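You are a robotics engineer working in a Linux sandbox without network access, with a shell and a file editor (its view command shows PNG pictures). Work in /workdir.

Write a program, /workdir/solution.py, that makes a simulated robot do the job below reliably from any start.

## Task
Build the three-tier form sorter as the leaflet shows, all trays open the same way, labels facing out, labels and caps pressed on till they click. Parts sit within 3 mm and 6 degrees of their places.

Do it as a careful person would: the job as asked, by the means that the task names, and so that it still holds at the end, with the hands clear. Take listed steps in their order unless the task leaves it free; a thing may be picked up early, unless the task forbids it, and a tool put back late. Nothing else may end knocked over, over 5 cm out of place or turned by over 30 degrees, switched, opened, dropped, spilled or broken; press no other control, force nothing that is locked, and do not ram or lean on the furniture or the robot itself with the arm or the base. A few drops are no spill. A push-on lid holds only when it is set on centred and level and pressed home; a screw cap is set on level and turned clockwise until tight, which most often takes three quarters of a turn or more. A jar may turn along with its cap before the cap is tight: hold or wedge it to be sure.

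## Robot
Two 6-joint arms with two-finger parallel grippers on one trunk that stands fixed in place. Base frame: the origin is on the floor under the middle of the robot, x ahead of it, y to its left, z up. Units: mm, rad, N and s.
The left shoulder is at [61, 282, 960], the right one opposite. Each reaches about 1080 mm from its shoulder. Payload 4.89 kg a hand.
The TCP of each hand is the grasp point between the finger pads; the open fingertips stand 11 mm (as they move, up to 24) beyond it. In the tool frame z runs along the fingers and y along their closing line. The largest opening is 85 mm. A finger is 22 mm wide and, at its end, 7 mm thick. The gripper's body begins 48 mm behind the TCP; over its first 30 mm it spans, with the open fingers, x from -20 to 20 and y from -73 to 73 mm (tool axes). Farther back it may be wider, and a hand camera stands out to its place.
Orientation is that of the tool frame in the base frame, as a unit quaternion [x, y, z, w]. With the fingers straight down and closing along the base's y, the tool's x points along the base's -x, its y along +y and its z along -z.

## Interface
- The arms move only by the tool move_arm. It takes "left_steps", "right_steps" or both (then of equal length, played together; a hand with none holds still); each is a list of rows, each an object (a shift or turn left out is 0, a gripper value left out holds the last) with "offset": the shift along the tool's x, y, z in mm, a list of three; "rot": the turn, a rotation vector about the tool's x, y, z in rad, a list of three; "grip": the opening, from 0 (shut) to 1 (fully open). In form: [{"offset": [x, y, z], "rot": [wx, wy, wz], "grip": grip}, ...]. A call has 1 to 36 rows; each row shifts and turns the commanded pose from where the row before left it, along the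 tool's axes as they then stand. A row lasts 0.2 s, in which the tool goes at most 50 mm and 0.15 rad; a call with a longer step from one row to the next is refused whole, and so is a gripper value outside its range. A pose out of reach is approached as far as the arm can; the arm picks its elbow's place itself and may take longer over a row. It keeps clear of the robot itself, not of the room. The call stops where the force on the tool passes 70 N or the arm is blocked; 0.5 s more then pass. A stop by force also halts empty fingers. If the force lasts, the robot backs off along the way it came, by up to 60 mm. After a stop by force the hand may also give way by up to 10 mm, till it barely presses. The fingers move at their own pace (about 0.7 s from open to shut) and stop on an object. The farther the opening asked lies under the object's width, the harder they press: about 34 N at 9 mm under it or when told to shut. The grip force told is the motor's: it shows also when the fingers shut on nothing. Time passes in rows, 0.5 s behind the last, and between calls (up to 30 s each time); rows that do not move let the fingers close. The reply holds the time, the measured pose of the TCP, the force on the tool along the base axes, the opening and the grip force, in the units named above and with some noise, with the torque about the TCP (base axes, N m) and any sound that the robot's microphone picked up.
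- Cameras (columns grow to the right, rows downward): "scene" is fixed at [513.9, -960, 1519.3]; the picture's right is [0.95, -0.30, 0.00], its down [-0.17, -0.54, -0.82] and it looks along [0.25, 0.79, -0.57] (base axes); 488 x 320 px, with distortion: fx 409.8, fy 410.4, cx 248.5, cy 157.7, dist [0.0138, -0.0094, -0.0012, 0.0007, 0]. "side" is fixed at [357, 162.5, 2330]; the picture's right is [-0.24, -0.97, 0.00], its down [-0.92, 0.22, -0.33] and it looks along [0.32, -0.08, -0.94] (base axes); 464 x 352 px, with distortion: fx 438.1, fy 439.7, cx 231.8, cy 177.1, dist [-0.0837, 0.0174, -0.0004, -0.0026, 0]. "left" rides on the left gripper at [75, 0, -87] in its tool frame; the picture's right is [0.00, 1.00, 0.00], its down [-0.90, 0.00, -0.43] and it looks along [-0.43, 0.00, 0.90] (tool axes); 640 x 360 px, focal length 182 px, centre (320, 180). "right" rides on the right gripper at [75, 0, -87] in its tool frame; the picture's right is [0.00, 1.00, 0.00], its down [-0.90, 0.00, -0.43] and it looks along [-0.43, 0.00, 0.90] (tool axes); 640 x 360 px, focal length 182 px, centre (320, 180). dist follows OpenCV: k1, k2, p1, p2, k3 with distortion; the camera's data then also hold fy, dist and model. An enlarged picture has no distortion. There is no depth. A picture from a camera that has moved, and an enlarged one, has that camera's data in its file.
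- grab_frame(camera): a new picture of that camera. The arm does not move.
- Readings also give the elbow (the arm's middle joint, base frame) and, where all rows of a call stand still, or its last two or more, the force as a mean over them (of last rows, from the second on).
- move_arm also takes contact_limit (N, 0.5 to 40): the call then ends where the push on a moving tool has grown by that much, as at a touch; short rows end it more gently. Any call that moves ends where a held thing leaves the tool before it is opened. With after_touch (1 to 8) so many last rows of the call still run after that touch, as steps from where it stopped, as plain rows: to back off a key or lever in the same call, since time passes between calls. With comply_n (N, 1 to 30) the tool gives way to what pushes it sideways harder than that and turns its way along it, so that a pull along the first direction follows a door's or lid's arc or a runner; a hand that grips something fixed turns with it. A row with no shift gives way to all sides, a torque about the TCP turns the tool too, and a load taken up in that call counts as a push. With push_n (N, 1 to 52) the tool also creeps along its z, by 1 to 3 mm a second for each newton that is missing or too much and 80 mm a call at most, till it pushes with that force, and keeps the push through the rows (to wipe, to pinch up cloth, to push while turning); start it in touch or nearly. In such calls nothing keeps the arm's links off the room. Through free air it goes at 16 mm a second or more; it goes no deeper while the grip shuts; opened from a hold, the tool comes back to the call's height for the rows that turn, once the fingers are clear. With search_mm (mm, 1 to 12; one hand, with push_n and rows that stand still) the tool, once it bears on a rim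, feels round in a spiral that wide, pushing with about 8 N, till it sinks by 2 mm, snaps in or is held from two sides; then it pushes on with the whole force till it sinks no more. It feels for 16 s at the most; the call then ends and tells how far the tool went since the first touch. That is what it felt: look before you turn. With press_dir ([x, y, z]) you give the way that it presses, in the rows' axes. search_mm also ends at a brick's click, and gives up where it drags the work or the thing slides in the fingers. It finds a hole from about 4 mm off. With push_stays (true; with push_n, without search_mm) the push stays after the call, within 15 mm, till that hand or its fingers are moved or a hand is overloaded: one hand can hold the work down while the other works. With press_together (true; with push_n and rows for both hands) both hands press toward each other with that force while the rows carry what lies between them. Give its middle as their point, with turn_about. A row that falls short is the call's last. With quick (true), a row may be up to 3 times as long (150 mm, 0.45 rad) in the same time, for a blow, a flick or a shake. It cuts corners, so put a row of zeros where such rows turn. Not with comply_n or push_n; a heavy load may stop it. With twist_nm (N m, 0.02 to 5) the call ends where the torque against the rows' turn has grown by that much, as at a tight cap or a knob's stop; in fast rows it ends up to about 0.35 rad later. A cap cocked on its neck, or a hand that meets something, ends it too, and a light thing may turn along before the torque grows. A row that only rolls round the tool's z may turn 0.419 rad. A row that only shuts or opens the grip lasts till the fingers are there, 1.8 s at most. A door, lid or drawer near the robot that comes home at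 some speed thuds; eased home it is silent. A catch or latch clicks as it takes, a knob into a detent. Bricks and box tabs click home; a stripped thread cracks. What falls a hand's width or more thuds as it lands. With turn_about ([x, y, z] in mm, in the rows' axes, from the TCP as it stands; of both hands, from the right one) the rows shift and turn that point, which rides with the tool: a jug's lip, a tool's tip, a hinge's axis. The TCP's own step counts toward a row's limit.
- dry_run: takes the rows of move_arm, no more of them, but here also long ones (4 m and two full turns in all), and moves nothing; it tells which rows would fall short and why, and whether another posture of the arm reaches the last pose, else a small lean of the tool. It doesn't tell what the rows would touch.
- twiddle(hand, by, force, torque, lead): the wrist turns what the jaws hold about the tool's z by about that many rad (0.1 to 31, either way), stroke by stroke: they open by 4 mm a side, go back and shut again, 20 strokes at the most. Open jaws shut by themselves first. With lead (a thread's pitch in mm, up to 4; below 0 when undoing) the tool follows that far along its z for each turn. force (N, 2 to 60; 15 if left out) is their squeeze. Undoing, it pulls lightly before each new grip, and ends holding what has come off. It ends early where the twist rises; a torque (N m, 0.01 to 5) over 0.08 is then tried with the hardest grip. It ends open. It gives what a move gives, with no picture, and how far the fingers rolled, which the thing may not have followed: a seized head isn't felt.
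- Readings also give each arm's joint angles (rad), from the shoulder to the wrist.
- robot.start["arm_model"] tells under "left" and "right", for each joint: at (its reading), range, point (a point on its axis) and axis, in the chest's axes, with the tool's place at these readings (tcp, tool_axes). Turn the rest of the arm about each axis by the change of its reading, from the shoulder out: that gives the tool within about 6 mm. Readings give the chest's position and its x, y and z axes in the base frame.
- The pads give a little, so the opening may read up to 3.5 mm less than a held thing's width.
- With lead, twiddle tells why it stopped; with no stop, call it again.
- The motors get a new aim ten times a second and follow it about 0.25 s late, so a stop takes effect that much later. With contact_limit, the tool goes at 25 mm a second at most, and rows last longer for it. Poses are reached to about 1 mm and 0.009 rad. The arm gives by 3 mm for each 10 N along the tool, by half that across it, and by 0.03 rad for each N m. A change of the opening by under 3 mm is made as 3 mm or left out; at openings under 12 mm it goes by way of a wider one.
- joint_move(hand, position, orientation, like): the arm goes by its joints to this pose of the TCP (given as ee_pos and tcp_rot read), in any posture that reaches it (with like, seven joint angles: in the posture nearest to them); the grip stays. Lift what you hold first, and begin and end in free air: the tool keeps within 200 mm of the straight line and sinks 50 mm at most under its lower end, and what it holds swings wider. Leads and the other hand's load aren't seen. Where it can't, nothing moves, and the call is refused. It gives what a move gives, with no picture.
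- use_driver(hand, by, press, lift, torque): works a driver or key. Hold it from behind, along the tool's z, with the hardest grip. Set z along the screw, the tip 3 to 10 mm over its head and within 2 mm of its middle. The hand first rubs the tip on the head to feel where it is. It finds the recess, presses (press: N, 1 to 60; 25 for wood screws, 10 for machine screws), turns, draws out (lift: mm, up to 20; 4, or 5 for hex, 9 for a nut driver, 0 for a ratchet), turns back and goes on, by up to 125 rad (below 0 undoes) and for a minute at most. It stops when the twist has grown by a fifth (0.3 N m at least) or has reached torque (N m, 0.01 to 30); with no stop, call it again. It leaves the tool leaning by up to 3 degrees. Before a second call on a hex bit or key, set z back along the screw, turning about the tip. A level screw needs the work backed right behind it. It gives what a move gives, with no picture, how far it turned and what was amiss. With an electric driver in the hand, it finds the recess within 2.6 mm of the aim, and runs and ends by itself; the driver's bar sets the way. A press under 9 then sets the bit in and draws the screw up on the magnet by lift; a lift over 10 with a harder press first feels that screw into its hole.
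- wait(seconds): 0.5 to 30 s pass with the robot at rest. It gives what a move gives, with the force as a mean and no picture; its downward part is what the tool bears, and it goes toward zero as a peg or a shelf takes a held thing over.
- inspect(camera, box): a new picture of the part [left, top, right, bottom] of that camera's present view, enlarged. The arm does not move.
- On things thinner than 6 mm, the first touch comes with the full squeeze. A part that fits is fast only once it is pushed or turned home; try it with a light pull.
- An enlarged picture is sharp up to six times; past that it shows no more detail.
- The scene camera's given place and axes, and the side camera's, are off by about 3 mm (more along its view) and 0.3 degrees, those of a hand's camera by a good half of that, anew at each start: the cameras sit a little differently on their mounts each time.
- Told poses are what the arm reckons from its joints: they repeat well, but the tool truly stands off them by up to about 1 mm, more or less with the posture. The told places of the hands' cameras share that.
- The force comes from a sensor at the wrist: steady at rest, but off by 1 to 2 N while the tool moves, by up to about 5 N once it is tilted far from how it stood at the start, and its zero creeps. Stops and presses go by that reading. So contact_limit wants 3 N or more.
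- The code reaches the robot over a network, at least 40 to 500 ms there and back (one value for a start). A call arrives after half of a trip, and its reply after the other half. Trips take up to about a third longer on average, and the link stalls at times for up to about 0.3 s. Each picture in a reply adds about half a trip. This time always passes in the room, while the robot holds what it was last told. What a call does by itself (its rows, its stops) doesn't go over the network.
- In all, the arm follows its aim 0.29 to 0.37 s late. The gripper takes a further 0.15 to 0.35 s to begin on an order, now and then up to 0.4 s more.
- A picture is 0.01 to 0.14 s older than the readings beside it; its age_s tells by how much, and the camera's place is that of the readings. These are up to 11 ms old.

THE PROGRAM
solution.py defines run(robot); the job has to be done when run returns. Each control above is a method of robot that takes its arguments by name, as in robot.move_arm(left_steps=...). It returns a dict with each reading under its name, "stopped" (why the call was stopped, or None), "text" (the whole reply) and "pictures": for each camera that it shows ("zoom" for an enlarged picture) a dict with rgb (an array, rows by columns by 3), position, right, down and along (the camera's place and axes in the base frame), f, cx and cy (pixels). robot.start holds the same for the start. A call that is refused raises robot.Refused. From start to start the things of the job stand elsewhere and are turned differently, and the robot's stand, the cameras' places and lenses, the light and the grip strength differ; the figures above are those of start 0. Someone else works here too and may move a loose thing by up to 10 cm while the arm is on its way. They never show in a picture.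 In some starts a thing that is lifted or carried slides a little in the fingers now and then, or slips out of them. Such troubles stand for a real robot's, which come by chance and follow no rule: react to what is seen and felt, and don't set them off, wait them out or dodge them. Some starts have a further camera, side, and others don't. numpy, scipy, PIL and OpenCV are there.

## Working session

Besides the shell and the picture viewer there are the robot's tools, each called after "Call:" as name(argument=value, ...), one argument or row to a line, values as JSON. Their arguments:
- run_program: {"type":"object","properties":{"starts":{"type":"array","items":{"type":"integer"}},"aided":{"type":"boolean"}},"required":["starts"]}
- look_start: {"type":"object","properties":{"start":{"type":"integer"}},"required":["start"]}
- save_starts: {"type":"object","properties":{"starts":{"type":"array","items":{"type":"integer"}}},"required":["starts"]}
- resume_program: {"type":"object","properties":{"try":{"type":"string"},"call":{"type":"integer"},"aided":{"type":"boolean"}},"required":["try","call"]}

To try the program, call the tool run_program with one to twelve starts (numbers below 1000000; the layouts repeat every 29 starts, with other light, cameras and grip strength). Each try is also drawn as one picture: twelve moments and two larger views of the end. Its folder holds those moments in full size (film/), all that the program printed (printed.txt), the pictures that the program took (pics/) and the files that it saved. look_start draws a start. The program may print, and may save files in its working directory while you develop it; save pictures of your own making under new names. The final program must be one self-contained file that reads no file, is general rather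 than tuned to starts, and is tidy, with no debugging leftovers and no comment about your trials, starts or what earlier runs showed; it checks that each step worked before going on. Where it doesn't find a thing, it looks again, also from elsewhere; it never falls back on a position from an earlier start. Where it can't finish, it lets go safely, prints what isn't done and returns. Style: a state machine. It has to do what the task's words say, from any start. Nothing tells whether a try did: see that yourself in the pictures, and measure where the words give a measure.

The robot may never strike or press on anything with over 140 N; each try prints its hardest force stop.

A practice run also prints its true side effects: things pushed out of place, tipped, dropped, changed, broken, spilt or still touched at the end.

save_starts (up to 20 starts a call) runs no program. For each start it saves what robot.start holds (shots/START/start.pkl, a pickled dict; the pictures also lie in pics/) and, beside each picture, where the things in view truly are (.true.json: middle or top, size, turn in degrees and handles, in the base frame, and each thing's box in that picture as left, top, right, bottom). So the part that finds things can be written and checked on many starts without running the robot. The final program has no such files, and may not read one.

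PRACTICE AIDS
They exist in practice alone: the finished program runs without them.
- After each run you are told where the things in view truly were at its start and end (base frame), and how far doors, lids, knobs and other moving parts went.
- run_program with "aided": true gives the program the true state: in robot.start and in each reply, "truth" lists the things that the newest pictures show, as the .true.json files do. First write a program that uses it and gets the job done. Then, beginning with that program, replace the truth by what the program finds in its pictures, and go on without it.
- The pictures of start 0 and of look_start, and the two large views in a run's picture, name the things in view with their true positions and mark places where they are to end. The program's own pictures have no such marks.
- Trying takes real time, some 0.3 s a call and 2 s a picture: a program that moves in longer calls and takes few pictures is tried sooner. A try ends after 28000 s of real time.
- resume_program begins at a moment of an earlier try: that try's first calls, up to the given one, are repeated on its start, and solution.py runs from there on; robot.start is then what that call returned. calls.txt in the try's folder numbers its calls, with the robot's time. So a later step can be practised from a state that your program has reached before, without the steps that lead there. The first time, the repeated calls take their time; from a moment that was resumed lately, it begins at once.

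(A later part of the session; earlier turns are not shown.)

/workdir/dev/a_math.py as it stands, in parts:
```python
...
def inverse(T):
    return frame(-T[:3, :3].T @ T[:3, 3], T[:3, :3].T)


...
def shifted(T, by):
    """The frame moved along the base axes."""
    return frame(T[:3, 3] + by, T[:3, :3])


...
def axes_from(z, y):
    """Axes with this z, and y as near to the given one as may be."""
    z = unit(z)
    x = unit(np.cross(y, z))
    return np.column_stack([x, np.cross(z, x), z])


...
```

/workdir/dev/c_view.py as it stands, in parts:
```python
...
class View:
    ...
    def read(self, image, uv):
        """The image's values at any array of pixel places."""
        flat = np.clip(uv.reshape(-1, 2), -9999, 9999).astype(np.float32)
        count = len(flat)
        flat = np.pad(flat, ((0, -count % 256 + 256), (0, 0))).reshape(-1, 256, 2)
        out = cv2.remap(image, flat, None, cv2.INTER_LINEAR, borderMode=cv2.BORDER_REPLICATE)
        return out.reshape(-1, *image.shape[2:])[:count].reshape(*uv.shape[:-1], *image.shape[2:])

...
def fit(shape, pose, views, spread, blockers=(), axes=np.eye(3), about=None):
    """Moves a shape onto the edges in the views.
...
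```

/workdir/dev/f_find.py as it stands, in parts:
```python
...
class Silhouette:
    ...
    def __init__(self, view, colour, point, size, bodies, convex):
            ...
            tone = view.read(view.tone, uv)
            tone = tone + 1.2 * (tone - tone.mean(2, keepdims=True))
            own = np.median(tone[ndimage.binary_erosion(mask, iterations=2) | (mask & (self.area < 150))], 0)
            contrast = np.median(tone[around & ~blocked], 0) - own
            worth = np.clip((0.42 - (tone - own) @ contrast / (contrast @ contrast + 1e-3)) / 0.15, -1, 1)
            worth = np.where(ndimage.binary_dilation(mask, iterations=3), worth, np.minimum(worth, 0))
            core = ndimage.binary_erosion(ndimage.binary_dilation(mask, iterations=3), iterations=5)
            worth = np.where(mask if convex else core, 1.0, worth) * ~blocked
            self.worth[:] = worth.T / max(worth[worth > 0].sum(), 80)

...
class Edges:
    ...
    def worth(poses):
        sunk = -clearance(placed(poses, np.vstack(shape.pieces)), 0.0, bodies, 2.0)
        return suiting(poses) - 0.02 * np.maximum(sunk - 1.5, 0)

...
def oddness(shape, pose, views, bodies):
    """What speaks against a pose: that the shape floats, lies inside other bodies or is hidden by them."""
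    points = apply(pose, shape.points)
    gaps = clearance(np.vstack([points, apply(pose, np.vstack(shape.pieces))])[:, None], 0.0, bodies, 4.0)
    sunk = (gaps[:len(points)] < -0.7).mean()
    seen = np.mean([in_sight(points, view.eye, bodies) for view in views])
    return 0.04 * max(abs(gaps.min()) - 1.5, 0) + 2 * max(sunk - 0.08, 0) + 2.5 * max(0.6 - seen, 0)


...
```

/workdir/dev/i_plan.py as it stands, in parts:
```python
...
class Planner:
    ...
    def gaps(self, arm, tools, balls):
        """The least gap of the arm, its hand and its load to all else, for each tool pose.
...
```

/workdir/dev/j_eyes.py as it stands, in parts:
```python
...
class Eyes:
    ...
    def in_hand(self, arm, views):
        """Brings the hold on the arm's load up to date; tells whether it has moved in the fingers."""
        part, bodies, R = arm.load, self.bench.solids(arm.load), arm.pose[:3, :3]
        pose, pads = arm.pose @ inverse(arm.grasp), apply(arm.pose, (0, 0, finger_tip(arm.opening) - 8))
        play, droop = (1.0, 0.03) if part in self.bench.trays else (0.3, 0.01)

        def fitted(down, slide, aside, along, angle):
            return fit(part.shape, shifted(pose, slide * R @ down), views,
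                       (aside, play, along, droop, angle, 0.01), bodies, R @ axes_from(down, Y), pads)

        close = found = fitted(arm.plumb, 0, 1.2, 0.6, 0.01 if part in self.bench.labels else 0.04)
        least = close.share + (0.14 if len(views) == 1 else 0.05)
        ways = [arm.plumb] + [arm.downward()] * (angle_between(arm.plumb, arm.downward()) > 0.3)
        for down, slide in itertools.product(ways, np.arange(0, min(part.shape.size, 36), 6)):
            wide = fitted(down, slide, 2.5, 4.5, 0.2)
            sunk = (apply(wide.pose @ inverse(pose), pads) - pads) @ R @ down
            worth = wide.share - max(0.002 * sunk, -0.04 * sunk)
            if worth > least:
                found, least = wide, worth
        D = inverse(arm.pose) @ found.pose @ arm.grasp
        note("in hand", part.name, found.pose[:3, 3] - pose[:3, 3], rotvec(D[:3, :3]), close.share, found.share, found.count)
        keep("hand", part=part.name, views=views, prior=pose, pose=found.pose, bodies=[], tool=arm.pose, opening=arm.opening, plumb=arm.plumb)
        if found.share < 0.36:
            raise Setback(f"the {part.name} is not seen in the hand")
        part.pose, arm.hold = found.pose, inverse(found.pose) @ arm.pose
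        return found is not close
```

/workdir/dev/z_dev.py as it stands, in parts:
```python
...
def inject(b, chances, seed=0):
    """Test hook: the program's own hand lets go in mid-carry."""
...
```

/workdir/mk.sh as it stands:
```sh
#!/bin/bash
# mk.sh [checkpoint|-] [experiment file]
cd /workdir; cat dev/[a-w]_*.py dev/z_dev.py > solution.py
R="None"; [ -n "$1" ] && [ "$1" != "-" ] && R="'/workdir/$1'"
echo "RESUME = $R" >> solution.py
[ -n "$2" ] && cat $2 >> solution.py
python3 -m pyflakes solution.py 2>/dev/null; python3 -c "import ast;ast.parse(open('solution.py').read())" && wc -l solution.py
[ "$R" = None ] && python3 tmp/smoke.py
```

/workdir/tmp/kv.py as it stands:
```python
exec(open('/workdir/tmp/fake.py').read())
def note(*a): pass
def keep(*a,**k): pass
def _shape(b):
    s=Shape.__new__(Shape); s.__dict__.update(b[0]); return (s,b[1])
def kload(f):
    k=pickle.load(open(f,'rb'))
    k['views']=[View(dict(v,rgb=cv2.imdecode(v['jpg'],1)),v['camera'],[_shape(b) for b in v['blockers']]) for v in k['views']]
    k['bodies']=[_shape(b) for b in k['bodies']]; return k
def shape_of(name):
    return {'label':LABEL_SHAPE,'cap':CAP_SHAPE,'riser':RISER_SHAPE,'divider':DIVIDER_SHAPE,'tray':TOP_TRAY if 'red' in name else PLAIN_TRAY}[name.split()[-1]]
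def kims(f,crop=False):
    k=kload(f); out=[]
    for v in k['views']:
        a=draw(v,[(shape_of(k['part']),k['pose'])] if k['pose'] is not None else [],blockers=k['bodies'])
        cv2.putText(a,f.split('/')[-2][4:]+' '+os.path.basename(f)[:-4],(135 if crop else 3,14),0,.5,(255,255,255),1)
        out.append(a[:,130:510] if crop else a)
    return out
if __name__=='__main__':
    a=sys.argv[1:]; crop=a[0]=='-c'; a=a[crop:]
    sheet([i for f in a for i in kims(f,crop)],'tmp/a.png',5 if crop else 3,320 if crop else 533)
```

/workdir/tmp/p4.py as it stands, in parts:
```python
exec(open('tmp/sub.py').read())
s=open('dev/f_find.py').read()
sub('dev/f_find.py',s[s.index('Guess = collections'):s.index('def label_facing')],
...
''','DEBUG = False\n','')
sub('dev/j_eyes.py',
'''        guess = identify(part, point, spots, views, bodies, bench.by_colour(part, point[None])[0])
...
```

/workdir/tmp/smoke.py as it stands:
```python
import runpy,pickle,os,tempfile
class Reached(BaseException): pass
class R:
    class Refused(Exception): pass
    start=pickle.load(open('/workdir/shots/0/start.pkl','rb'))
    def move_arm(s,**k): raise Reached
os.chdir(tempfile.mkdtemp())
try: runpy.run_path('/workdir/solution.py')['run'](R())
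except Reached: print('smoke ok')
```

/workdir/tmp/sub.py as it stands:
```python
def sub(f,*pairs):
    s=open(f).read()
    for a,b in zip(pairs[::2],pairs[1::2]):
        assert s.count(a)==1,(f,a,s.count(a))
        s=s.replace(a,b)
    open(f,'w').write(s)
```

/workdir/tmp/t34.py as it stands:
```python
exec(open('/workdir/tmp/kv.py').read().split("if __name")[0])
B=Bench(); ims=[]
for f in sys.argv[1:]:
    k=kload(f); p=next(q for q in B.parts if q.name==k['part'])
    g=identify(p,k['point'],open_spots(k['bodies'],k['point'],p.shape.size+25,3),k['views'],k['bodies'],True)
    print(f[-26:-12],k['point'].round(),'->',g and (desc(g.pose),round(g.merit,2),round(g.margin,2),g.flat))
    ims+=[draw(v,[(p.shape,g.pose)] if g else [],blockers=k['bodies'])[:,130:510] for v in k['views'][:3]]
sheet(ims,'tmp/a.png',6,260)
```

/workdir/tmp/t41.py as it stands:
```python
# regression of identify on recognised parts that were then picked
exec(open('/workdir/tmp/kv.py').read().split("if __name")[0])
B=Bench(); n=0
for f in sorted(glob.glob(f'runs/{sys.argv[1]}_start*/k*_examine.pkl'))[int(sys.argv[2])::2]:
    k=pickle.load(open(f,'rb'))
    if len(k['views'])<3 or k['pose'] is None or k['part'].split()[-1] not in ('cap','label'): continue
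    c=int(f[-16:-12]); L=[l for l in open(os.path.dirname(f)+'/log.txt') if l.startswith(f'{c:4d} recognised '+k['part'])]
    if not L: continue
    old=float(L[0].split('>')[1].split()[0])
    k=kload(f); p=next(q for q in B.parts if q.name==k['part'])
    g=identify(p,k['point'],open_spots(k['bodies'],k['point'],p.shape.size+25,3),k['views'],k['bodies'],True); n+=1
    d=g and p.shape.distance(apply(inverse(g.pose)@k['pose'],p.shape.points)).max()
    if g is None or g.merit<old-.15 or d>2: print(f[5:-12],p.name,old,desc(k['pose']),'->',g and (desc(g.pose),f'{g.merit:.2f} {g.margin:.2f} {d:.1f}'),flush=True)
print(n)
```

```bash
cd /workdir && python3 - <<'E'
exec(open('tmp/sub.py').read())
sub('dev/f_find.py','''(gaps[:len(points)] < -0.7).mean()''','''(gaps[:len(points)] < -2).mean()''','''max(worth[worth > 0].sum(), 80)''','''max(worth[worth > 0].sum(), 190)''')
sub('dev/j_eyes.py','''        def fitted(down, slide, aside, along, angle):
            return fit(part.shape, shifted(pose, slide * R @ down), views,
                       (aside, play, along, droop, angle, 0.01), bodies, R @ axes_from(down, Y), pads)

        close = found = fitted(arm.plumb, 0, 1.2, 0.6, 0.01 if part in self.bench.labels else 0.04)
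''','''        def fitted(guess, down, aside, along, angle):
            return fit(part.shape, guess, views, (aside, play, along, droop, angle, 0.01), bodies,
                       R @ axes_from(down, Y), pads)

        close = found = fitted(pose, arm.plumb, 1.2, 0.6, 0.01 if part in self.bench.labels else 0.04)
''','''        for down, slide in itertools.product(ways, np.arange(0, min(part.shape.size, 36), 6)):
            wide = fitted(down, slide, 2.5, 4.5, 0.2)
''','''        others = [fitted(shifted(pose, slide * R @ down), down, 2.5, 4.5, 0.2)
                  for down in ways for slide in np.arange(0, min(part.shape.size, 36), 6)]
        for wide in [fitted(arm.pose @ inverse(arm.hold), arm.plumb, 1.5, 1.2, 0.04), *others]:
''')
E
python3 tmp/t34.py runs/029_start57/k0{630,678,733}_examine.pkl runs/029_start36/k0458_examine.pkl
(python3 tmp/t41.py 029 0 > tmp/o0.txt & python3 tmp/t41.py 029 1 > tmp/o1.txt; wait; cat tmp/o0.txt tmp/o1.txt); python3 tmp/kv.py -c runs/029_start57/k01{79,82,85}_hand.pkl
```

```text
_start57/k0630 [985. 137. 756.] -> ('[984.71 132.30 753.75] yaw -84.52 tilt 109.04', np.float64(1.27), np.float64(0.12), False)
_start57/k0678 [773. 121. 755.] -> ('[772.50 121.61 750.97] yaw -139.73 tilt 79.08', np.float64(0.75), np.float64(0.67), False)
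_start57/k0733 [957. 135. 746.] -> ('[955.59 132.46 748.13] yaw -35.31 tilt 89.49', np.float64(0.85), np.float64(0.07), True)
_start36/k0458 [950. -85. 753.] -> ('[949.17 -85.65 754.27] yaw 150.36 tilt 137.52', np.float64(1.11), np.float64(0.18), False)
029_start57/k0630 cap 2.46 [987.66 132.31 749.41] yaw -175.76 tilt 90.22 -> ('[984.71 132.30 753.75] yaw -84.52 tilt 109.04', '1.27 0.12 5.5')
57
029_start47/k0183 green label 2.21 [721.05 450.67 757.37] yaw 90.31 tilt 10.40 -> ('[721.33 451.97 756.99] yaw -89.86 tilt 17.31', '2.22 0.42 2.3')
029_start57/k0618 cap 1.59 [985.21 136.52 755.74] yaw -7.52 tilt 0.70 -> ('[985.54 138.10 763.48] yaw 154.76 tilt 6.48', '1.33 0.10 7.7')
54
```

View /workdir/tmp/a.png

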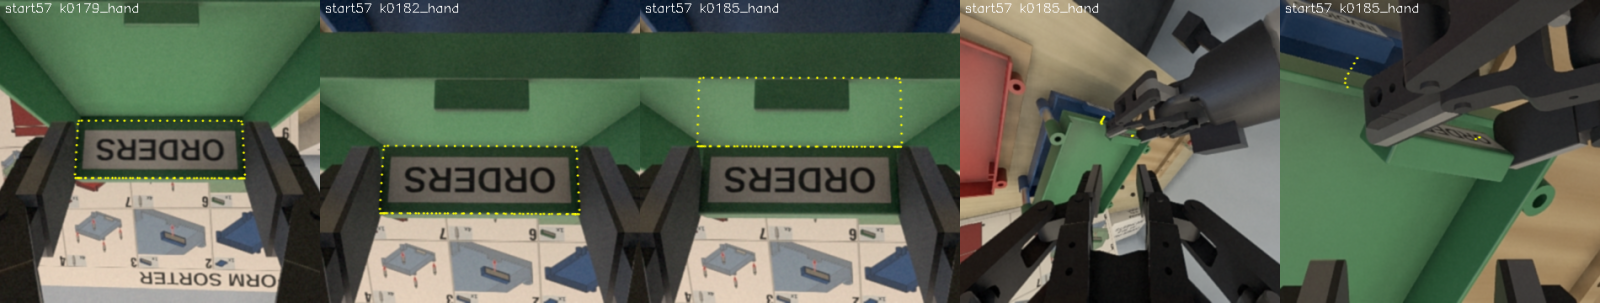

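```bash
cd /workdir && cat > dev/e9.py <<'E'
def experiment(b, state):
    inject(b, {'riser': (0.25, 2), 'cap': (0.25, 2), 'label': (0.25, 2), 'divider': (0.6, 1), 'tray': (0.25, 1)}, int(b.arms[0].robot.start['pictures']['left']['rgb'].sum() % 1000))
    return state
E
./mk.sh - dev/e9.py
```

```text
2682 solution.py
smoke ok
```

Call:
run_program(
  starts=[61,62,63,64,65,66,68,69,70,71,72,74],
  aided=true,
)

```text
start 61: the program crashed; ended at 366 s after 159 calls; force stops 0; side effects: fs blue label is still touched; picture: runs/030_start61/film.png
truly, at the start (base frame, mm): blue form tray middle [857.0, 70.0, 758.0], turned -94.0 degrees; riser middle [729.0, 453.0, 784.0], turned -90.0 degrees; riser middle [718.0, -311.0, 784.0], turned -93.0 degrees; riser middle [775.0, 452.0, 784.0], turned -90.0 degrees; riser middle [959.0, 452.0, 784.0], turned -90.0 degrees; green form tray middle [843.0, 302.0, 766.0], turned -90.0 degrees; riser middle [764.0, -314.0, 784.0], turned -93.0 degrees; riser middle [821.0, 452.0, 784.0], turned -90.0 degrees; riser middle [947.0, -325.0, 784.0], turned -93.0 degrees; riser middle [810.0, -317.0, 784.0], turned -93.0 degrees; red form tray middle [841.0, -168.0, 766.0], turned -93.0 degrees; divider middle [830.0, -368.0, 768.0], turned -3.0 degrees; blue label clip middle [1060.0, 425.0, 746.0], turned -20.0 degrees; green label clip middle [760.0, 537.0, 752.0], turned 68.0 degrees; red label clip middle [959.0, 515.0, 754.0], turned -89.0 degrees; corner cap middle [924.0, 491.0, 757.0], turned -146.0 degrees
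truly, at the end (base frame, mm): blue form tray middle [857.0, 70.0, 758.0], turned -94.0 degrees; riser middle [729.0, 453.0, 784.0], turned -90.0 degrees; riser middle [718.0, -311.0, 784.0], turned -93.0 degrees; riser middle [775.0, 452.0, 784.0], turned -90.0 degrees; riser middle [959.0, 452.0, 784.0], turned -90.0 degrees; green form tray middle [843.0, 302.0, 766.0], turned -90.0 degrees; riser middle [764.0, -314.0, 784.0], turned -93.0 degrees; riser middle [821.0, 452.0, 784.0], turned -90.0 degrees; riser middle [947.0, -325.0, 784.0], turned -93.0 degrees; riser middle [810.0, -317.0, 784.0], turned -93.0 degrees; red form tray middle [841.0, -168.0, 766.0], turned -93.0 degrees; divider middle [830.0, -368.0, 768.0], turned -3.0 degrees; blue label clip middle [742.0, 80.0, 816.0], turned -95.0 degrees; green label clip middle [760.0, 537.0, 752.0], turned 68.0 degrees; red label clip middle [959.0, 515.0, 754.0], turned -89.0 degrees; corner cap middle [924.0, 491.0, 757.0], turned -146.0 degrees
Setback: the left arm fell short: stopped in row 23 (left hand): the held thing left the tool; the commanded pose is now the measured one
The blue label has slipped out of the left hand
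Traceback (most recent call last):
  File "solution.py", line 2677, in run
    b.run(state)
    ~~~~~^^^^^^^
  File "solution.py", line 2237, in run
    state = state()
  File "solution.py", line 2402, in carry
    self.eyes.in_hand(arm, [self.eyes.close_view(arm, part, 22)])
    ~~~~~~~~~~~~~~~~~^^^^^^^^^^^^^^^^^^^^^^^^^^^^^^^^^^^^^^^^^^^^
  File "solution.py", line 2198, in in_hand
    sunk = (apply(wide.pose @ inverse(pose), pads) - pads) @ R @ down
                                                                 ^^^^
NameError: name 'down' is not defined

start 62: the program crashed; ended at 222 s after 84 calls; force stops 0; side effects: fs blue label is still touched; picture: runs/030_start62/film.png
truly, at the start (base frame, mm): blue form tray middle [849.0, 73.0, 758.0], turned -89.0 degrees; riser middle [668.0, 447.0, 784.0], turned -85.0 degrees; riser middle [725.0, -317.0, 784.0], turned -85.0 degrees; riser middle [714.0, 451.0, 784.0], turned -85.0 degrees; riser middle [897.0, 467.0, 784.0], turned -85.0 degrees; green form tray middle [795.0, 307.0, 766.0], turned -85.0 degrees; riser middle [771.0, -313.0, 784.0], turned -85.0 degrees; riser middle [760.0, 455.0, 784.0], turned -85.0 degrees; riser middle [954.0, -298.0, 784.0], turned -85.0 degrees; riser middle [817.0, -309.0, 784.0], turned -85.0 degrees; red form tray middle [827.0, -158.0, 766.0], turned -85.0 degrees; divider middle [843.0, -357.0, 768.0], turned 5.0 degrees; blue label clip middle [1072.0, 452.0, 746.0], turned -16.0 degrees; green label clip middle [878.0, 560.0, 750.0], turned -28.0 degrees; red label clip middle [658.0, 535.0, 751.0], turned 55.0 degrees; corner cap middle [806.0, 459.0, 767.0], turned -175.0 degrees
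truly, at the end (base frame, mm): blue form tray middle [849.0, 73.0, 758.0], turned -89.0 degrees; riser middle [668.0, 447.0, 784.0], turned -85.0 degrees; riser middle [725.0, -317.0, 784.0], turned -85.0 degrees; riser middle [714.0, 451.0, 784.0], turned -85.0 degrees; riser middle [897.0, 467.0, 784.0], turned -85.0 degrees; green form tray middle [795.0, 307.0, 766.0], turned -85.0 degrees; riser middle [771.0, -313.0, 784.0], turned -85.0 degrees; riser middle [760.0, 455.0, 784.0], turned -85.0 degrees; riser middle [954.0, -298.0, 784.0], turned -85.0 degrees; riser middle [817.0, -309.0, 784.0], turned -85.0 degrees; red form tray middle [827.0, -158.0, 766.0], turned -85.0 degrees; divider middle [843.0, -357.0, 768.0], turned 5.0 degrees; blue label clip middle [779.0, -173.0, 810.0], turned 63.0 degrees; green label clip middle [878.0, 560.0, 750.0], turned -28.0 degrees; red label clip middle [658.0, 535.0, 751.0], turned 55.0 degrees; corner cap middle [806.0, 459.0, 767.0], turned -175.0 degrees
Setback: the blue label was not gripped as meant
Traceback (most recent call last):
  File "solution.py", line 2677, in run
    b.run(state)
    ~~~~~^^^^^^^
  File "solution.py", line 2237, in run
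    state = state()
  File "solution.py", line 2402, in carry
    self.eyes.in_hand(arm, [self.eyes.close_view(arm, part, 22)])
    ~~~~~~~~~~~~~~~~~^^^^^^^^^^^^^^^^^^^^^^^^^^^^^^^^^^^^^^^^^^^^
  File "solution.py", line 2198, in in_hand
    sunk = (apply(wide.pose @ inverse(pose), pads) - pads) @ R @ down
                                                                 ^^^^
NameError: name 'down' is not defined

start 63: the program crashed; ended at 125 s after 70 calls; force stops 0; side effects: fs blue label is still touched; picture: runs/030_start63/film.png
truly, at the start (base frame, mm): blue form tray middle [787.0, 52.0, 758.0], turned -83.0 degrees; riser middle [644.0, 425.0, 784.0], turned -85.0 degrees; riser middle [713.0, -342.0, 784.0], turned -85.0 degrees; riser middle [690.0, 429.0, 784.0], turned -85.0 degrees; riser middle [874.0, 446.0, 784.0], turned -85.0 degrees; green form tray middle [773.0, 301.0, 766.0], turned -79.0 degrees; riser middle [759.0, -338.0, 784.0], turned -85.0 degrees; riser middle [736.0, 433.0, 784.0], turned -85.0 degrees; riser middle [942.0, -321.0, 784.0], turned -85.0 degrees; riser middle [805.0, -334.0, 784.0], turned -85.0 degrees; red form tray middle [814.0, -182.0, 766.0], turned -85.0 degrees; divider middle [832.0, -381.0, 768.0], turned 5.0 degrees; blue label clip middle [844.0, 493.0, 758.0], turned 5.0 degrees; green label clip middle [624.0, 514.0, 751.0], turned 115.0 degrees; red label clip middle [707.0, 509.0, 754.0], turned 84.0 degrees; corner cap middle [951.0, 292.0, 749.0], turned -131.0 degrees
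truly, at the end (base frame, mm): blue form tray middle [787.0, 52.0, 758.0], turned -83.0 degrees; riser middle [644.0, 425.0, 784.0], turned -85.0 degrees; riser middle [713.0, -342.0, 784.0], turned -85.0 degrees; riser middle [690.0, 429.0, 784.0], turned -85.0 degrees; riser middle [874.0, 446.0, 784.0], turned -85.0 degrees; green form tray middle [773.0, 301.0, 766.0], turned -79.0 degrees; riser middle [759.0, -338.0, 784.0], turned -85.0 degrees; riser middle [736.0, 433.0, 784.0], turned -85.0 degrees; riser middle [942.0, -321.0, 784.0], turned -85.0 degrees; riser middle [805.0, -334.0, 784.0], turned -85.0 degrees; red form tray middle [814.0, -182.0, 766.0], turned -85.0 degrees; divider middle [832.0, -381.0, 768.0], turned 5.0 degrees; blue label clip middle [672.0, 39.0, 815.0], turned -84.0 degrees; green label clip middle [624.0, 514.0, 751.0], turned 115.0 degrees; red label clip middle [707.0, 509.0, 754.0], turned 84.0 degrees; corner cap middle [951.0, 292.0, 749.0], turned -131.0 degrees
Setback: injected drop
The blue label has slipped out of the left hand
Traceback (most recent call last):
  File "solution.py", line 2677, in run
    b.run(state)
    ~~~~~^^^^^^^
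  File "solution.py", line 2237, in run
    state = state()
  File "solution.py", line 2402, in carry
    self.eyes.in_hand(arm, [self.eyes.close_view(arm, part, 22)])
    ~~~~~~~~~~~~~~~~~^^^^^^^^^^^^^^^^^^^^^^^^^^^^^^^^^^^^^^^^^^^^
  File "solution.py", line 2198, in in_hand
    sunk = (apply(wide.pose @ inverse(pose), pads) - pads) @ R @ down
                                                                 ^^^^
NameError: name 'down' is not defined

start 64: the program crashed; ended at 77 s after 44 calls; force stops 0; side effects: fs blue label is still touched; picture: runs/030_start64/film.png
truly, at the start (base frame, mm): blue form tray middle [823.0, -32.0, 758.0], turned -92.0 degrees; riser middle [695.0, 362.0, 784.0], turned -90.0 degrees; riser middle [683.0, -411.0, 784.0], turned -91.0 degrees; riser middle [741.0, 362.0, 784.0], turned -90.0 degrees; riser middle [925.0, 361.0, 784.0], turned -90.0 degrees; green form tray middle [810.0, 211.0, 766.0], turned -90.0 degrees; riser middle [729.0, -411.0, 784.0], turned -91.0 degrees; riser middle [787.0, 362.0, 784.0], turned -90.0 degrees; riser middle [913.0, -415.0, 784.0], turned -91.0 degrees; riser middle [775.0, -412.0, 784.0], turned -91.0 degrees; red form tray middle [801.0, -263.0, 766.0], turned -91.0 degrees; divider middle [798.0, -463.0, 768.0], turned -1.0 degrees; blue label clip middle [1009.0, 271.0, 746.0], turned 42.0 degrees; green label clip middle [900.0, 443.0, 753.0], turned -139.0 degrees; red label clip middle [735.0, 410.0, 754.0], turned -66.0 degrees; corner cap middle [878.0, 393.0, 757.0], turned -115.0 degrees
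truly, at the end (base frame, mm): blue form tray middle [823.0, -32.0, 758.0], turned -92.0 degrees; riser middle [695.0, 362.0, 784.0], turned -90.0 degrees; riser middle [683.0, -411.0, 784.0], turned -91.0 degrees; riser middle [741.0, 362.0, 784.0], turned -90.0 degrees; riser middle [925.0, 361.0, 784.0], turned -90.0 degrees; green form tray middle [810.0, 211.0, 766.0], turned -90.0 degrees; riser middle [729.0, -411.0, 784.0], turned -91.0 degrees; riser middle [787.0, 362.0, 784.0], turned -90.0 degrees; riser middle [913.0, -415.0, 784.0], turned -91.0 degrees; riser middle [775.0, -412.0, 784.0], turned -91.0 degrees; red form tray middle [801.0, -263.0, 766.0], turned -91.0 degrees; divider middle [798.0, -463.0, 768.0], turned -1.0 degrees; blue label clip middle [635.0, 50.0, 795.0], turned -90.0 degrees; green label clip middle [900.0, 443.0, 753.0], turned -139.0 degrees; red label clip middle [735.0, 410.0, 754.0], turned -66.0 degrees; corner cap middle [878.0, 393.0, 757.0], turned -115.0 degrees
Traceback (most recent call last):
  File "solution.py", line 2677, in run
    b.run(state)
    ~~~~~^^^^^^^
  File "solution.py", line 2237, in run
    state = state()
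  File "solution.py", line 2402, in carry
    self.eyes.in_hand(arm, [self.eyes.close_view(arm, part, 22)])
    ~~~~~~~~~~~~~~~~~^^^^^^^^^^^^^^^^^^^^^^^^^^^^^^^^^^^^^^^^^^^^
  File "solution.py", line 2198, in in_hand
    sunk = (apply(wide.pose @ inverse(pose), pads) - pads) @ R @ down
                                                                 ^^^^
NameError: name 'down' is not defined

start 65: the program crashed; ended at 86 s after 45 calls; force stops 0; side effects: fs blue label is still touched; picture: runs/030_start65/film.png
truly, at the start (base frame, mm): blue form tray middle [843.0, -8.0, 758.0], turned -88.0 degrees; riser middle [718.0, 381.0, 784.0], turned -91.0 degrees; riser middle [744.0, -414.0, 784.0], turned -86.0 degrees; riser middle [764.0, 380.0, 784.0], turned -91.0 degrees; riser middle [948.0, 378.0, 784.0], turned -91.0 degrees; green form tray middle [831.0, 229.0, 766.0], turned -91.0 degrees; riser middle [790.0, -411.0, 784.0], turned -86.0 degrees; riser middle [810.0, 380.0, 784.0], turned -91.0 degrees; riser middle [974.0, -400.0, 784.0], turned -86.0 degrees; riser middle [836.0, -408.0, 784.0], turned -86.0 degrees; red form tray middle [850.0, -257.0, 766.0], turned -86.0 degrees; divider middle [862.0, -457.0, 768.0], turned 4.0 degrees; blue label clip middle [1084.0, 366.0, 746.0], turned 25.0 degrees; green label clip middle [865.0, 461.0, 751.0], turned 177.0 degrees; red label clip middle [707.0, 426.0, 754.0], turned 25.0 degrees; corner cap middle [1013.0, 347.0, 749.0], turned 38.0 degrees
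truly, at the end (base frame, mm): blue form tray middle [843.0, -8.0, 758.0], turned -88.0 degrees; riser middle [718.0, 381.0, 784.0], turned -91.0 degrees; riser middle [744.0, -414.0, 784.0], turned -86.0 degrees; riser middle [764.0, 380.0, 784.0], turned -91.0 degrees; riser middle [948.0, 378.0, 784.0], turned -91.0 degrees; green form tray middle [831.0, 229.0, 766.0], turned -91.0 degrees; riser middle [790.0, -411.0, 784.0], turned -86.0 degrees; riser middle [810.0, 380.0, 784.0], turned -91.0 degrees; riser middle [974.0, -400.0, 784.0], turned -86.0 degrees; riser middle [836.0, -408.0, 784.0], turned -86.0 degrees; red form tray middle [850.0, -257.0, 766.0], turned -86.0 degrees; divider middle [862.0, -457.0, 768.0], turned 4.0 degrees; blue label clip middle [673.0, 56.0, 796.0], turned -90.0 degrees; green label clip middle [865.0, 461.0, 751.0], turned 177.0 degrees; red label clip middle [707.0, 426.0, 754.0], turned 25.0 degrees; corner cap middle [1013.0, 347.0, 749.0], turned 38.0 degrees
Traceback (most recent call last):
  File "solution.py", line 2677, in run
    b.run(state)
    ~~~~~^^^^^^^
  File "solution.py", line 2237, in run
    state = state()
  File "solution.py", line 2402, in carry
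    self.eyes.in_hand(arm, [self.eyes.close_view(arm, part, 22)])
    ~~~~~~~~~~~~~~~~~^^^^^^^^^^^^^^^^^^^^^^^^^^^^^^^^^^^^^^^^^^^^
  File "solution.py", line 2198, in in_hand
    sunk = (apply(wide.pose @ inverse(pose), pads) - pads) @ R @ down
                                                                 ^^^^
NameError: name 'down' is not defined

start 66: the program ran to its end; ended at 546 s after 284 calls; force stops 0; side effects: none; picture: runs/030_start66/film.png
truly, at the start (base frame, mm): blue form tray middle [808.0, -33.0, 758.0], turned -96.0 degrees; riser middle [671.0, 361.0, 784.0], turned -93.0 degrees; riser middle [668.0, -450.0, 784.0], turned -83.0 degrees; riser middle [717.0, 359.0, 784.0], turned -93.0 degrees; riser middle [900.0, 349.0, 784.0], turned -93.0 degrees; green form tray middle [777.0, 205.0, 766.0], turned -93.0 degrees; riser middle [713.0, -444.0, 784.0], turned -83.0 degrees; riser middle [763.0, 356.0, 784.0], turned -93.0 degrees; riser middle [896.0, -422.0, 784.0], turned -83.0 degrees; riser middle [759.0, -439.0, 784.0], turned -83.0 degrees; red form tray middle [764.0, -287.0, 766.0], turned -83.0 degrees; divider middle [788.0, -486.0, 768.0], turned 7.0 degrees; blue label clip middle [1038.0, 262.0, 746.0], turned 97.0 degrees; green label clip middle [674.0, 430.0, 754.0], turned 1.0 degrees; red label clip middle [788.0, 405.0, 758.0], turned -3.0 degrees; corner cap middle [956.0, 231.0, 749.0], turned 94.0 degrees
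truly, at the end (base frame, mm): blue form tray middle [808.0, -33.0, 758.0], turned -96.0 degrees; riser middle [671.0, 361.0, 784.0], turned -93.0 degrees; riser middle [668.0, -450.0, 784.0], turned -83.0 degrees; riser middle [717.0, 359.0, 784.0], turned -93.0 degrees; riser middle [900.0, 349.0, 784.0], turned -93.0 degrees; green form tray middle [777.0, 205.0, 766.0], turned -93.0 degrees; riser middle [713.0, -444.0, 784.0], turned -83.0 degrees; riser middle [763.0, 356.0, 784.0], turned -93.0 degrees; riser middle [896.0, -422.0, 784.0], turned -83.0 degrees; riser middle [759.0, -439.0, 784.0], turned -83.0 degrees; red form tray middle [764.0, -287.0, 766.0], turned -83.0 degrees; divider middle [788.0, -486.0, 768.0], turned 7.0 degrees; blue label clip middle [998.0, 200.0, 746.0], turned 23.0 degrees; green label clip middle [674.0, 430.0, 754.0], turned 1.0 degrees; red label clip middle [788.0, 405.0, 758.0], turned -3.0 degrees; corner cap middle [947.0, 543.0, 749.0], turned -129.0 degrees
Setback: injected drop
The blue label has slipped out of the left hand
Not done: blue label, rear left riser on the blue tray, rear right riser on the blue tray, front left riser on the blue tray, front right riser on the blue tray, green tray, green label, rear left riser on the green tray, rear right riser on the green tray, front left riser on the green tray, front right riser on the green tray, red tray, divider, red label, rear left cap on the red tray, rear right cap on the red tray, front left cap on the red tray, front right cap on the red tray

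start 68: the program crashed; ended at 72 s after 44 calls; force stops 0; side effects: fs blue label is still touched; picture: runs/030_start68/film.png
truly, at the start (base frame, mm): blue form tray middle [832.0, -6.0, 758.0], turned -89.0 degrees; riser middle [723.0, 408.0, 784.0], turned -94.0 degrees; riser middle [701.0, -383.0, 784.0], turned -92.0 degrees; riser middle [769.0, 406.0, 784.0], turned -94.0 degrees; riser middle [952.0, 394.0, 784.0], turned -94.0 degrees; green form tray middle [827.0, 251.0, 766.0], turned -94.0 degrees; riser middle [747.0, -385.0, 784.0], turned -92.0 degrees; riser middle [814.0, 403.0, 784.0], turned -94.0 degrees; riser middle [931.0, -393.0, 784.0], turned -92.0 degrees; riser middle [793.0, -387.0, 784.0], turned -92.0 degrees; red form tray middle [822.0, -238.0, 766.0], turned -92.0 degrees; divider middle [814.0, -438.0, 768.0], turned -2.0 degrees; blue label clip middle [1077.0, 300.0, 746.0], turned -107.0 degrees; green label clip middle [772.0, 466.0, 754.0], turned -34.0 degrees; red label clip middle [879.0, 464.0, 754.0], turned 80.0 degrees; corner cap middle [995.0, 410.0, 749.0], turned -150.0 degrees
truly, at the end (base frame, mm): blue form tray middle [832.0, -6.0, 758.0], turned -89.0 degrees; riser middle [723.0, 408.0, 784.0], turned -94.0 degrees; riser middle [701.0, -383.0, 784.0], turned -92.0 degrees; riser middle [769.0, 406.0, 784.0], turned -94.0 degrees; riser middle [952.0, 394.0, 784.0], turned -94.0 degrees; green form tray middle [827.0, 251.0, 766.0], turned -94.0 degrees; riser middle [747.0, -385.0, 784.0], turned -92.0 degrees; riser middle [814.0, 403.0, 784.0], turned -94.0 degrees; riser middle [931.0, -393.0, 784.0], turned -92.0 degrees; riser middle [793.0, -387.0, 784.0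], turned -92.0 degrees; red form tray middle [822.0, -238.0, 766.0], turned -92.0 degrees; divider middle [814.0, -438.0, 768.0], turned -2.0 degrees; blue label clip middle [658.0, 53.0, 801.0], turned 28.0 degrees; green label clip middle [772.0, 466.0, 754.0], turned -34.0 degrees; red label clip middle [879.0, 464.0, 754.0], turned 80.0 degrees; corner cap middle [995.0, 410.0, 749.0], turned -150.0 degrees
Traceback (most recent call last):
  File "solution.py", line 2677, in run
    b.run(state)
    ~~~~~^^^^^^^
  File "solution.py", line 2237, in run
    state = state()
  File "solution.py", line 2402, in carry
    self.eyes.in_hand(arm, [self.eyes.close_view(arm, part, 22)])
    ~~~~~~~~~~~~~~~~~^^^^^^^^^^^^^^^^^^^^^^^^^^^^^^^^^^^^^^^^^^^^
  File "solution.py", line 2198, in in_hand
    sunk = (apply(wide.pose @ inverse(pose), pads) - pads) @ R @ down
                                                                 ^^^^
NameError: name 'down' is not defined

start 69: the program crashed; ended at 193 s after 103 calls; force stops 0; side effects: fs blue label is still touched; picture: runs/030_start69/film.png
truly, at the start (base frame, mm): blue form tray middle [807.0, 130.0, 758.0], turned -86.0 degrees; riser middle [640.0, 518.0, 784.0], turned -90.0 degrees; riser middle [690.0, -263.0, 784.0], turned -85.0 degrees; riser middle [686.0, 518.0, 784.0], turned -90.0 degrees; riser middle [870.0, 519.0, 784.0], turned -90.0 degrees; green form tray middle [756.0, 368.0, 766.0], turned -90.0 degrees; riser middle [735.0, -260.0, 784.0], turned -85.0 degrees; riser middle [732.0, 518.0, 784.0], turned -90.0 degrees; riser middle [919.0, -244.0, 784.0], turned -85.0 degrees; riser middle [781.0, -256.0, 784.0], turned -85.0 degrees; red form tray middle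 [791.0, -104.0, 766.0], turned -85.0 degrees; divider middle [808.0, -304.0, 768.0], turned 5.0 degrees; blue label clip middle [869.0, 570.0, 754.0], turned -153.0 degrees; green label clip middle [808.0, 599.0, 753.0], turned 86.0 degrees; red label clip middle [755.0, 568.0, 758.0], turned 0.0 degrees; corner cap middle [968.0, 471.0, 749.0], turned 34.0 degrees
truly, at the end (base frame, mm): blue form tray middle [807.0, 130.0, 758.0], turned -86.0 degrees; riser middle [640.0, 518.0, 784.0], turned -90.0 degrees; riser middle [690.0, -263.0, 784.0], turned -85.0 degrees; riser middle [686.0, 518.0, 784.0], turned -90.0 degrees; riser middle [870.0, 519.0, 784.0], turned -90.0 degrees; green form tray middle [756.0, 368.0, 766.0], turned -90.0 degrees; riser middle [735.0, -260.0, 784.0], turned -85.0 degrees; riser middle [732.0, 518.0, 784.0], turned -90.0 degrees; riser middle [919.0, -244.0, 784.0], turned -85.0 degrees; riser middle [781.0, -256.0, 784.0], turned -85.0 degrees; red form tray middle [791.0, -104.0, 766.0], turned -85.0 degrees; divider middle [808.0, -304.0, 768.0], turned 5.0 degrees; blue label clip middle [689.0, 123.0, 817.0], turned -86.0 degrees; green label clip middle [808.0, 599.0, 753.0], turned 86.0 degrees; red label clip middle [755.0, 568.0, 758.0], turned 0.0 degrees; corner cap middle [968.0, 471.0, 749.0], turned 34.0 degrees
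Setback: injected drop
The blue label has slipped out of the left hand
Setback: injected drop
The blue label has slipped out of the left hand
Traceback (most recent call last):
  File "solution.py", line 2677, in run
    b.run(state)
    ~~~~~^^^^^^^
  File "solution.py", line 2237, in run
    state = state()
  File "solution.py", line 2402, in carry
    self.eyes.in_hand(arm, [self.eyes.close_view(arm, part, 22)])
    ~~~~~~~~~~~~~~~~~^^^^^^^^^^^^^^^^^^^^^^^^^^^^^^^^^^^^^^^^^^^^
  File "solution.py", line 2198, in in_hand
    sunk = (apply(wide.pose @ inverse(pose), pads) - pads) @ R @ down
                                                                 ^^^^
NameError: name 'down' is not defined

start 70: the program crashed; ended at 61 s after 45 calls; force stops 0; side effects: fs blue label is still touched; picture: runs/030_start70/film.png
truly, at the start (base frame, mm): blue form tray middle [858.0, 0.0, 758.0], turned -94.0 degrees; riser middle [739.0, 398.0, 784.0], turned -95.0 degrees; riser middle [687.0, -374.0, 784.0], turned -91.0 degrees; riser middle [785.0, 394.0, 784.0], turned -95.0 degrees; riser middle [968.0, 377.0, 784.0], turned -95.0 degrees; green form tray middle [840.0, 238.0, 766.0], turned -95.0 degrees; riser middle [733.0, -375.0, 784.0], turned -91.0 degrees; riser middle [830.0, 389.0, 784.0], turned -95.0 degrees; riser middle [917.0, -379.0, 784.0], turned -91.0 degrees; riser middle [779.0, -376.0, 784.0], turned -91.0 degrees; red form tray middle [805.0, -226.0, 766.0], turned -91.0 degrees; divider middle [801.0, -426.0, 768.0], turned -1.0 degrees; blue label clip middle [947.0, 429.0, 758.0], turned -5.0 degrees; green label clip middle [729.0, 454.0, 754.0], turned -42.0 degrees; red label clip middle [858.0, 437.0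, 758.0], turned -5.0 degrees; corner cap middle [876.0, 385.0, 767.0], turned 175.0 degrees
truly, at the end (base frame, mm): blue form tray middle [858.0, 0.0, 758.0], turned -94.0 degrees; riser middle [739.0, 398.0, 784.0], turned -95.0 degrees; riser middle [687.0, -374.0, 784.0], turned -91.0 degrees; riser middle [785.0, 394.0, 784.0], turned -95.0 degrees; riser middle [968.0, 377.0, 784.0], turned -95.0 degrees; green form tray middle [840.0, 238.0, 766.0], turned -95.0 degrees; riser middle [733.0, -375.0, 784.0], turned -91.0 degrees; riser middle [830.0, 389.0, 784.0], turned -95.0 degrees; riser middle [917.0, -379.0, 784.0], turned -91.0 degrees; riser middle [779.0, -376.0, 784.0], turned -91.0 degrees; red form tray middle [805.0, -226.0, 766.0], turned -91.0 degrees; divider middle [801.0, -426.0, 768.0], turned -1.0 degrees; blue label clip middle [743.0, 7.0, 816.0], turned -94.0 degrees; green label clip middle [729.0, 454.0, 754.0], turned -42.0 degrees; red label clip middle [858.0, 437.0, 758.0], turned -5.0 degrees; corner cap middle [876.0, 385.0, 767.0], turned 175.0 degrees
Traceback (most recent call last):
  File "solution.py", line 2677, in run
    b.run(state)
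    ~~~~~^^^^^^^
  File "solution.py", line 2237, in run
    state = state()
  File "solution.py", line 2402, in carry
    self.eyes.in_hand(arm, [self.eyes.close_view(arm, part, 22)])
    ~~~~~~~~~~~~~~~~~^^^^^^^^^^^^^^^^^^^^^^^^^^^^^^^^^^^^^^^^^^^^
  File "solution.py", line 2198, in in_hand
    sunk = (apply(wide.pose @ inverse(pose), pads) - pads) @ R @ down
                                                                 ^^^^
NameError: name 'down' is not defined

start 71: the program crashed; ended at 114 s after 56 calls; force stops 0; side effects: fs blue label is still touched; picture: runs/030_start71/film.png
truly, at the start (base frame, mm): blue form tray middle [803.0, 27.0, 758.0], turned -93.0 degrees; riser middle [661.0, 406.0, 784.0], turned -87.0 degrees; riser middle [702.0, -363.0, 784.0], turned -89.0 degrees; riser middle [707.0, 408.0, 784.0], turned -87.0 degrees; riser middle [891.0, 416.0, 784.0], turned -87.0 degrees; green form tray middle [782.0, 261.0, 766.0], turned -87.0 degrees; riser middle [748.0, -362.0, 784.0], turned -89.0 degrees; riser middle [753.0, 410.0, 784.0], turned -87.0 degrees; riser middle [932.0, -357.0, 784.0], turned -89.0 degrees; riser middle [794.0, -361.0, 784.0], turned -89.0 degrees; red form tray middle [813.0, -210.0, 766.0], turned -89.0 degrees; divider middle [818.0, -410.0, 768.0], turned 1.0 degrees; blue label clip middle [1008.0, 450.0, 746.0], turned -56.0 degrees; green label clip middle [855.0, 487.0, 754.0], turned 121.0 degrees; red label clip middle [707.0, 494.0, 751.0], turned -158.0 degrees; corner cap middle [793.0, 382.0, 757.0], turned -78.0 degrees
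truly, at the end (base frame, mm): blue form tray middle [803.0, 27.0, 758.0], turned -93.0 degrees; riser middle [661.0, 406.0, 784.0], turned -87.0 degrees; riser middle [702.0, -363.0, 784.0], turned -89.0 degrees; riser middle [707.0, 408.0, 784.0], turned -87.0 degrees; riser middle [891.0, 416.0, 784.0], turned -87.0 degrees; green form tray middle [782.0, 261.0, 766.0], turned -87.0 degrees; riser middle [748.0, -362.0, 784.0], turned -89.0 degrees; riser middle [753.0, 410.0, 784.0], turned -87.0 degrees; riser middle [932.0, -357.0, 784.0], turned -89.0 degrees; riser middle [794.0, -361.0, 784.0], turned -89.0 degrees; red form tray middle [813.0, -210.0, 766.0], turned -89.0 degrees; divider middle [818.0, -410.0, 768.0], turned 1.0 degrees; blue label clip middle [623.0, 67.0, 796.0], turned -149.0 degrees; green label clip middle [855.0, 487.0, 754.0], turned 121.0 degrees; red label clip middle [707.0, 494.0, 751.0], turned -158.0 degrees; corner cap middle [793.0, 382.0, 757.0], turned -78.0 degrees
Setback: the blue tray is not seen
Traceback (most recent call last):
  File "solution.py", line 2677, in run
    b.run(state)
    ~~~~~^^^^^^^
  File "solution.py", line 2237, in run
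    state = state()
  File "solution.py", line 2402, in carry
    self.eyes.in_hand(arm, [self.eyes.close_view(arm, part, 22)])
    ~~~~~~~~~~~~~~~~~^^^^^^^^^^^^^^^^^^^^^^^^^^^^^^^^^^^^^^^^^^^^
  File "solution.py", line 2198, in in_hand
    sunk = (apply(wide.pose @ inverse(pose), pads) - pads) @ R @ down
                                                                 ^^^^
NameError: name 'down' is not defined

start 72: the program crashed; ended at 203 s after 98 calls; force stops 0; side effects: fs blue label is still touched; picture: runs/030_start72/film.png
truly, at the start (base frame, mm): blue form tray middle [818.0, 1.0, 758.0], turned -89.0 degrees; riser middle [673.0, 383.0, 784.0], turned -90.0 degrees; riser middle [681.0, -376.0, 784.0], turned -93.0 degrees; riser middle [719.0, 382.0, 784.0], turned -90.0 degrees; riser middle [903.0, 382.0, 784.0], turned -90.0 degrees; green form tray middle [788.0, 232.0, 766.0], turned -90.0 degrees; riser middle [727.0, -378.0, 784.0], turned -93.0 degrees; riser middle [765.0, 382.0, 784.0], turned -90.0 degrees; riser middle [911.0, -387.0, 784.0], turned -93.0 degrees; riser middle [773.0, -380.0, 784.0], turned -93.0 degrees; red form tray middle [803.0, -232.0, 766.0], turned -93.0 degrees; divider middle [793.0, -431.0, 768.0], turned -3.0 degrees; blue label clip middle [1068.0, 283.0, 746.0], turned -140.0 degrees; green label clip middle [637.0, 462.0, 751.0], turned 115.0 degrees; red label clip middle [732.0, 437.0, 754.0], turned 24.0 degrees; corner cap middle [956.0, 226.0, 749.0], turned -49.0 degrees
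truly, at the end (base frame, mm): blue form tray middle [818.0, 1.0, 758.0], turned -89.0 degrees; riser middle [673.0, 383.0, 784.0], turned -90.0 degrees; riser middle [681.0, -376.0, 784.0], turned -93.0 degrees; riser middle [719.0, 382.0, 784.0], turned -90.0 degrees; riser middle [903.0, 382.0, 784.0], turned -90.0 degrees; green form tray middle [788.0, 232.0, 766.0], turned -90.0 degrees; riser middle [727.0, -378.0, 784.0], turned -93.0 degrees; riser middle [765.0, 382.0, 784.0], turned -90.0 degrees; riser middle [911.0, -387.0, 784.0], turned -93.0 degrees; riser middle [773.0, -380.0, 784.0], turned -93.0 degrees; red form tray middle [803.0, -232.0, 766.0], turned -93.0 degrees; divider middle [793.0, -431.0, 768.0], turned -3.0 degrees; blue label clip middle [704.0, -5.0, 815.0], turned -88.0 degrees; green label clip middle [637.0, 462.0, 751.0], turned 115.0 degrees; red label clip middle [732.0, 437.0, 754.0], turned 24.0 degrees; corner cap middle [956.0, 226.0, 749.0], turned -49.0 degrees
Setback: injected drop
The blue label has slipped out of the left hand
Setback: injected drop
The blue label has slipped out of the left hand
Traceback (most recent call last):
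  File "solution.py", line 2677, in run
    b.run(state)
    ~~~~~^^^^^^^
  File "solution.py", line 2237, in run
    state = state()
  File "solution.py", line 2402, in carry
    self.eyes.in_hand(arm, [self.eyes.close_view(arm, part, 22)])
    ~~~~~~~~~~~~~~~~~^^^^^^^^^^^^^^^^^^^^^^^^^^^^^^^^^^^^^^^^^^^^
  File "solution.py", line 2198, in in_hand
    sunk = (apply(wide.pose @ inverse(pose), pads) - pads) @ R @ down
                                                                 ^^^^
NameError: name 'down' is not defined

start 74: the program crashed; ended at 268 s after 121 calls; force stops 0; side effects: fs blue label is still touched; picture: runs/030_start74/film.png
truly, at the start (base frame, mm): blue form tray middle [851.0, -68.0, 758.0], turned -95.0 degrees; riser middle [719.0, 339.0, 784.0], turned -93.0 degrees; riser middle [675.0, -428.0, 784.0], turned -96.0 degrees; riser middle [765.0, 337.0, 784.0], turned -93.0 degrees; riser middle [949.0, 326.0, 784.0], turned -93.0 degrees; green form tray middle [825.0, 183.0, 766.0], turned -93.0 degrees; riser middle [721.0, -433.0, 784.0], turned -96.0 degrees; riser middle [811.0, 334.0, 784.0], turned -93.0 degrees; riser middle [904.0, -453.0, 784.0], turned -96.0 degrees; riser middle [767.0, -438.0, 784.0], turned -96.0 degrees; red form tray middle [805.0, -291.0, 766.0], turned -96.0 degrees; divider middle [784.0, -490.0, 768.0], turned -6.0 degrees; blue label clip middle [1039.0, 225.0, 746.0], turned 38.0 degrees; green label clip middle [723.0, 398.0, 754.0], turned 112.0 degrees; red label clip middle [868.0, 379.0, 754.0], turned -91.0 degrees; corner cap middle [981.0, 277.0, 749.0], turned -47.0 degrees
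truly, at the end (base frame, mm): blue form tray middle [851.0, -68.0, 758.0], turned -95.0 degrees; riser middle [719.0, 339.0, 784.0], turned -93.0 degrees; riser middle [675.0, -428.0, 784.0], turned -96.0 degrees; riser middle [765.0, 337.0, 784.0], turned -93.0 degrees; riser middle [949.0, 326.0, 784.0], turned -93.0 degrees; green form tray middle [825.0, 183.0, 766.0], turned -93.0 degrees; riser middle [721.0, -433.0, 784.0], turned -96.0 degrees; riser middle [811.0, 334.0, 784.0], turned -93.0 degrees; riser middle [904.0, -453.0, 784.0], turned -96.0 degrees; riser middle [767.0, -438.0, 784.0], turned -96.0 degrees; red form tray middle [805.0, -291.0, 766.0], turned -96.0 degrees; divider middle [784.0, -490.0, 768.0], turned -6.0 degrees; blue label clip middle [758.0, 202.0, 811.0], turned -64.0 degrees; green label clip middle [723.0, 398.0, 754.0], turned 112.0 degrees; red label clip middle [868.0, 379.0, 754.0], turned -91.0 degrees; corner cap middle [981.0, 277.0, 749.0], turned -47.0 degrees
Setback: the left arm fell short: stopped in row 4 (left hand): the held thing left the tool; the commanded pose is now the measured one
The blue label has slipped out of the left hand
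Setback: injected drop
The blue label has slipped out of the left hand
Setback: injected drop
The blue label has slipped out of the left hand
Traceback (most recent call last):
  File "solution.py", line 2677, in run
    b.run(state)
    ~~~~~^^^^^^^
  File "solution.py", line 2237, in run
    state = state()
  File "solution.py", line 2402, in carry
    self.eyes.in_hand(arm, [self.eyes.close_view(arm, part, 22)])
    ~~~~~~~~~~~~~~~~~^^^^^^^^^^^^^^^^^^^^^^^^^^^^^^^^^^^^^^^^^^^^
  File "solution.py", line 2198, in in_hand
    sunk = (apply(wide.pose @ inverse(pose), pads) - pads) @ R @ down
                                                                 ^^^^
NameError: name 'down' is not defined
```

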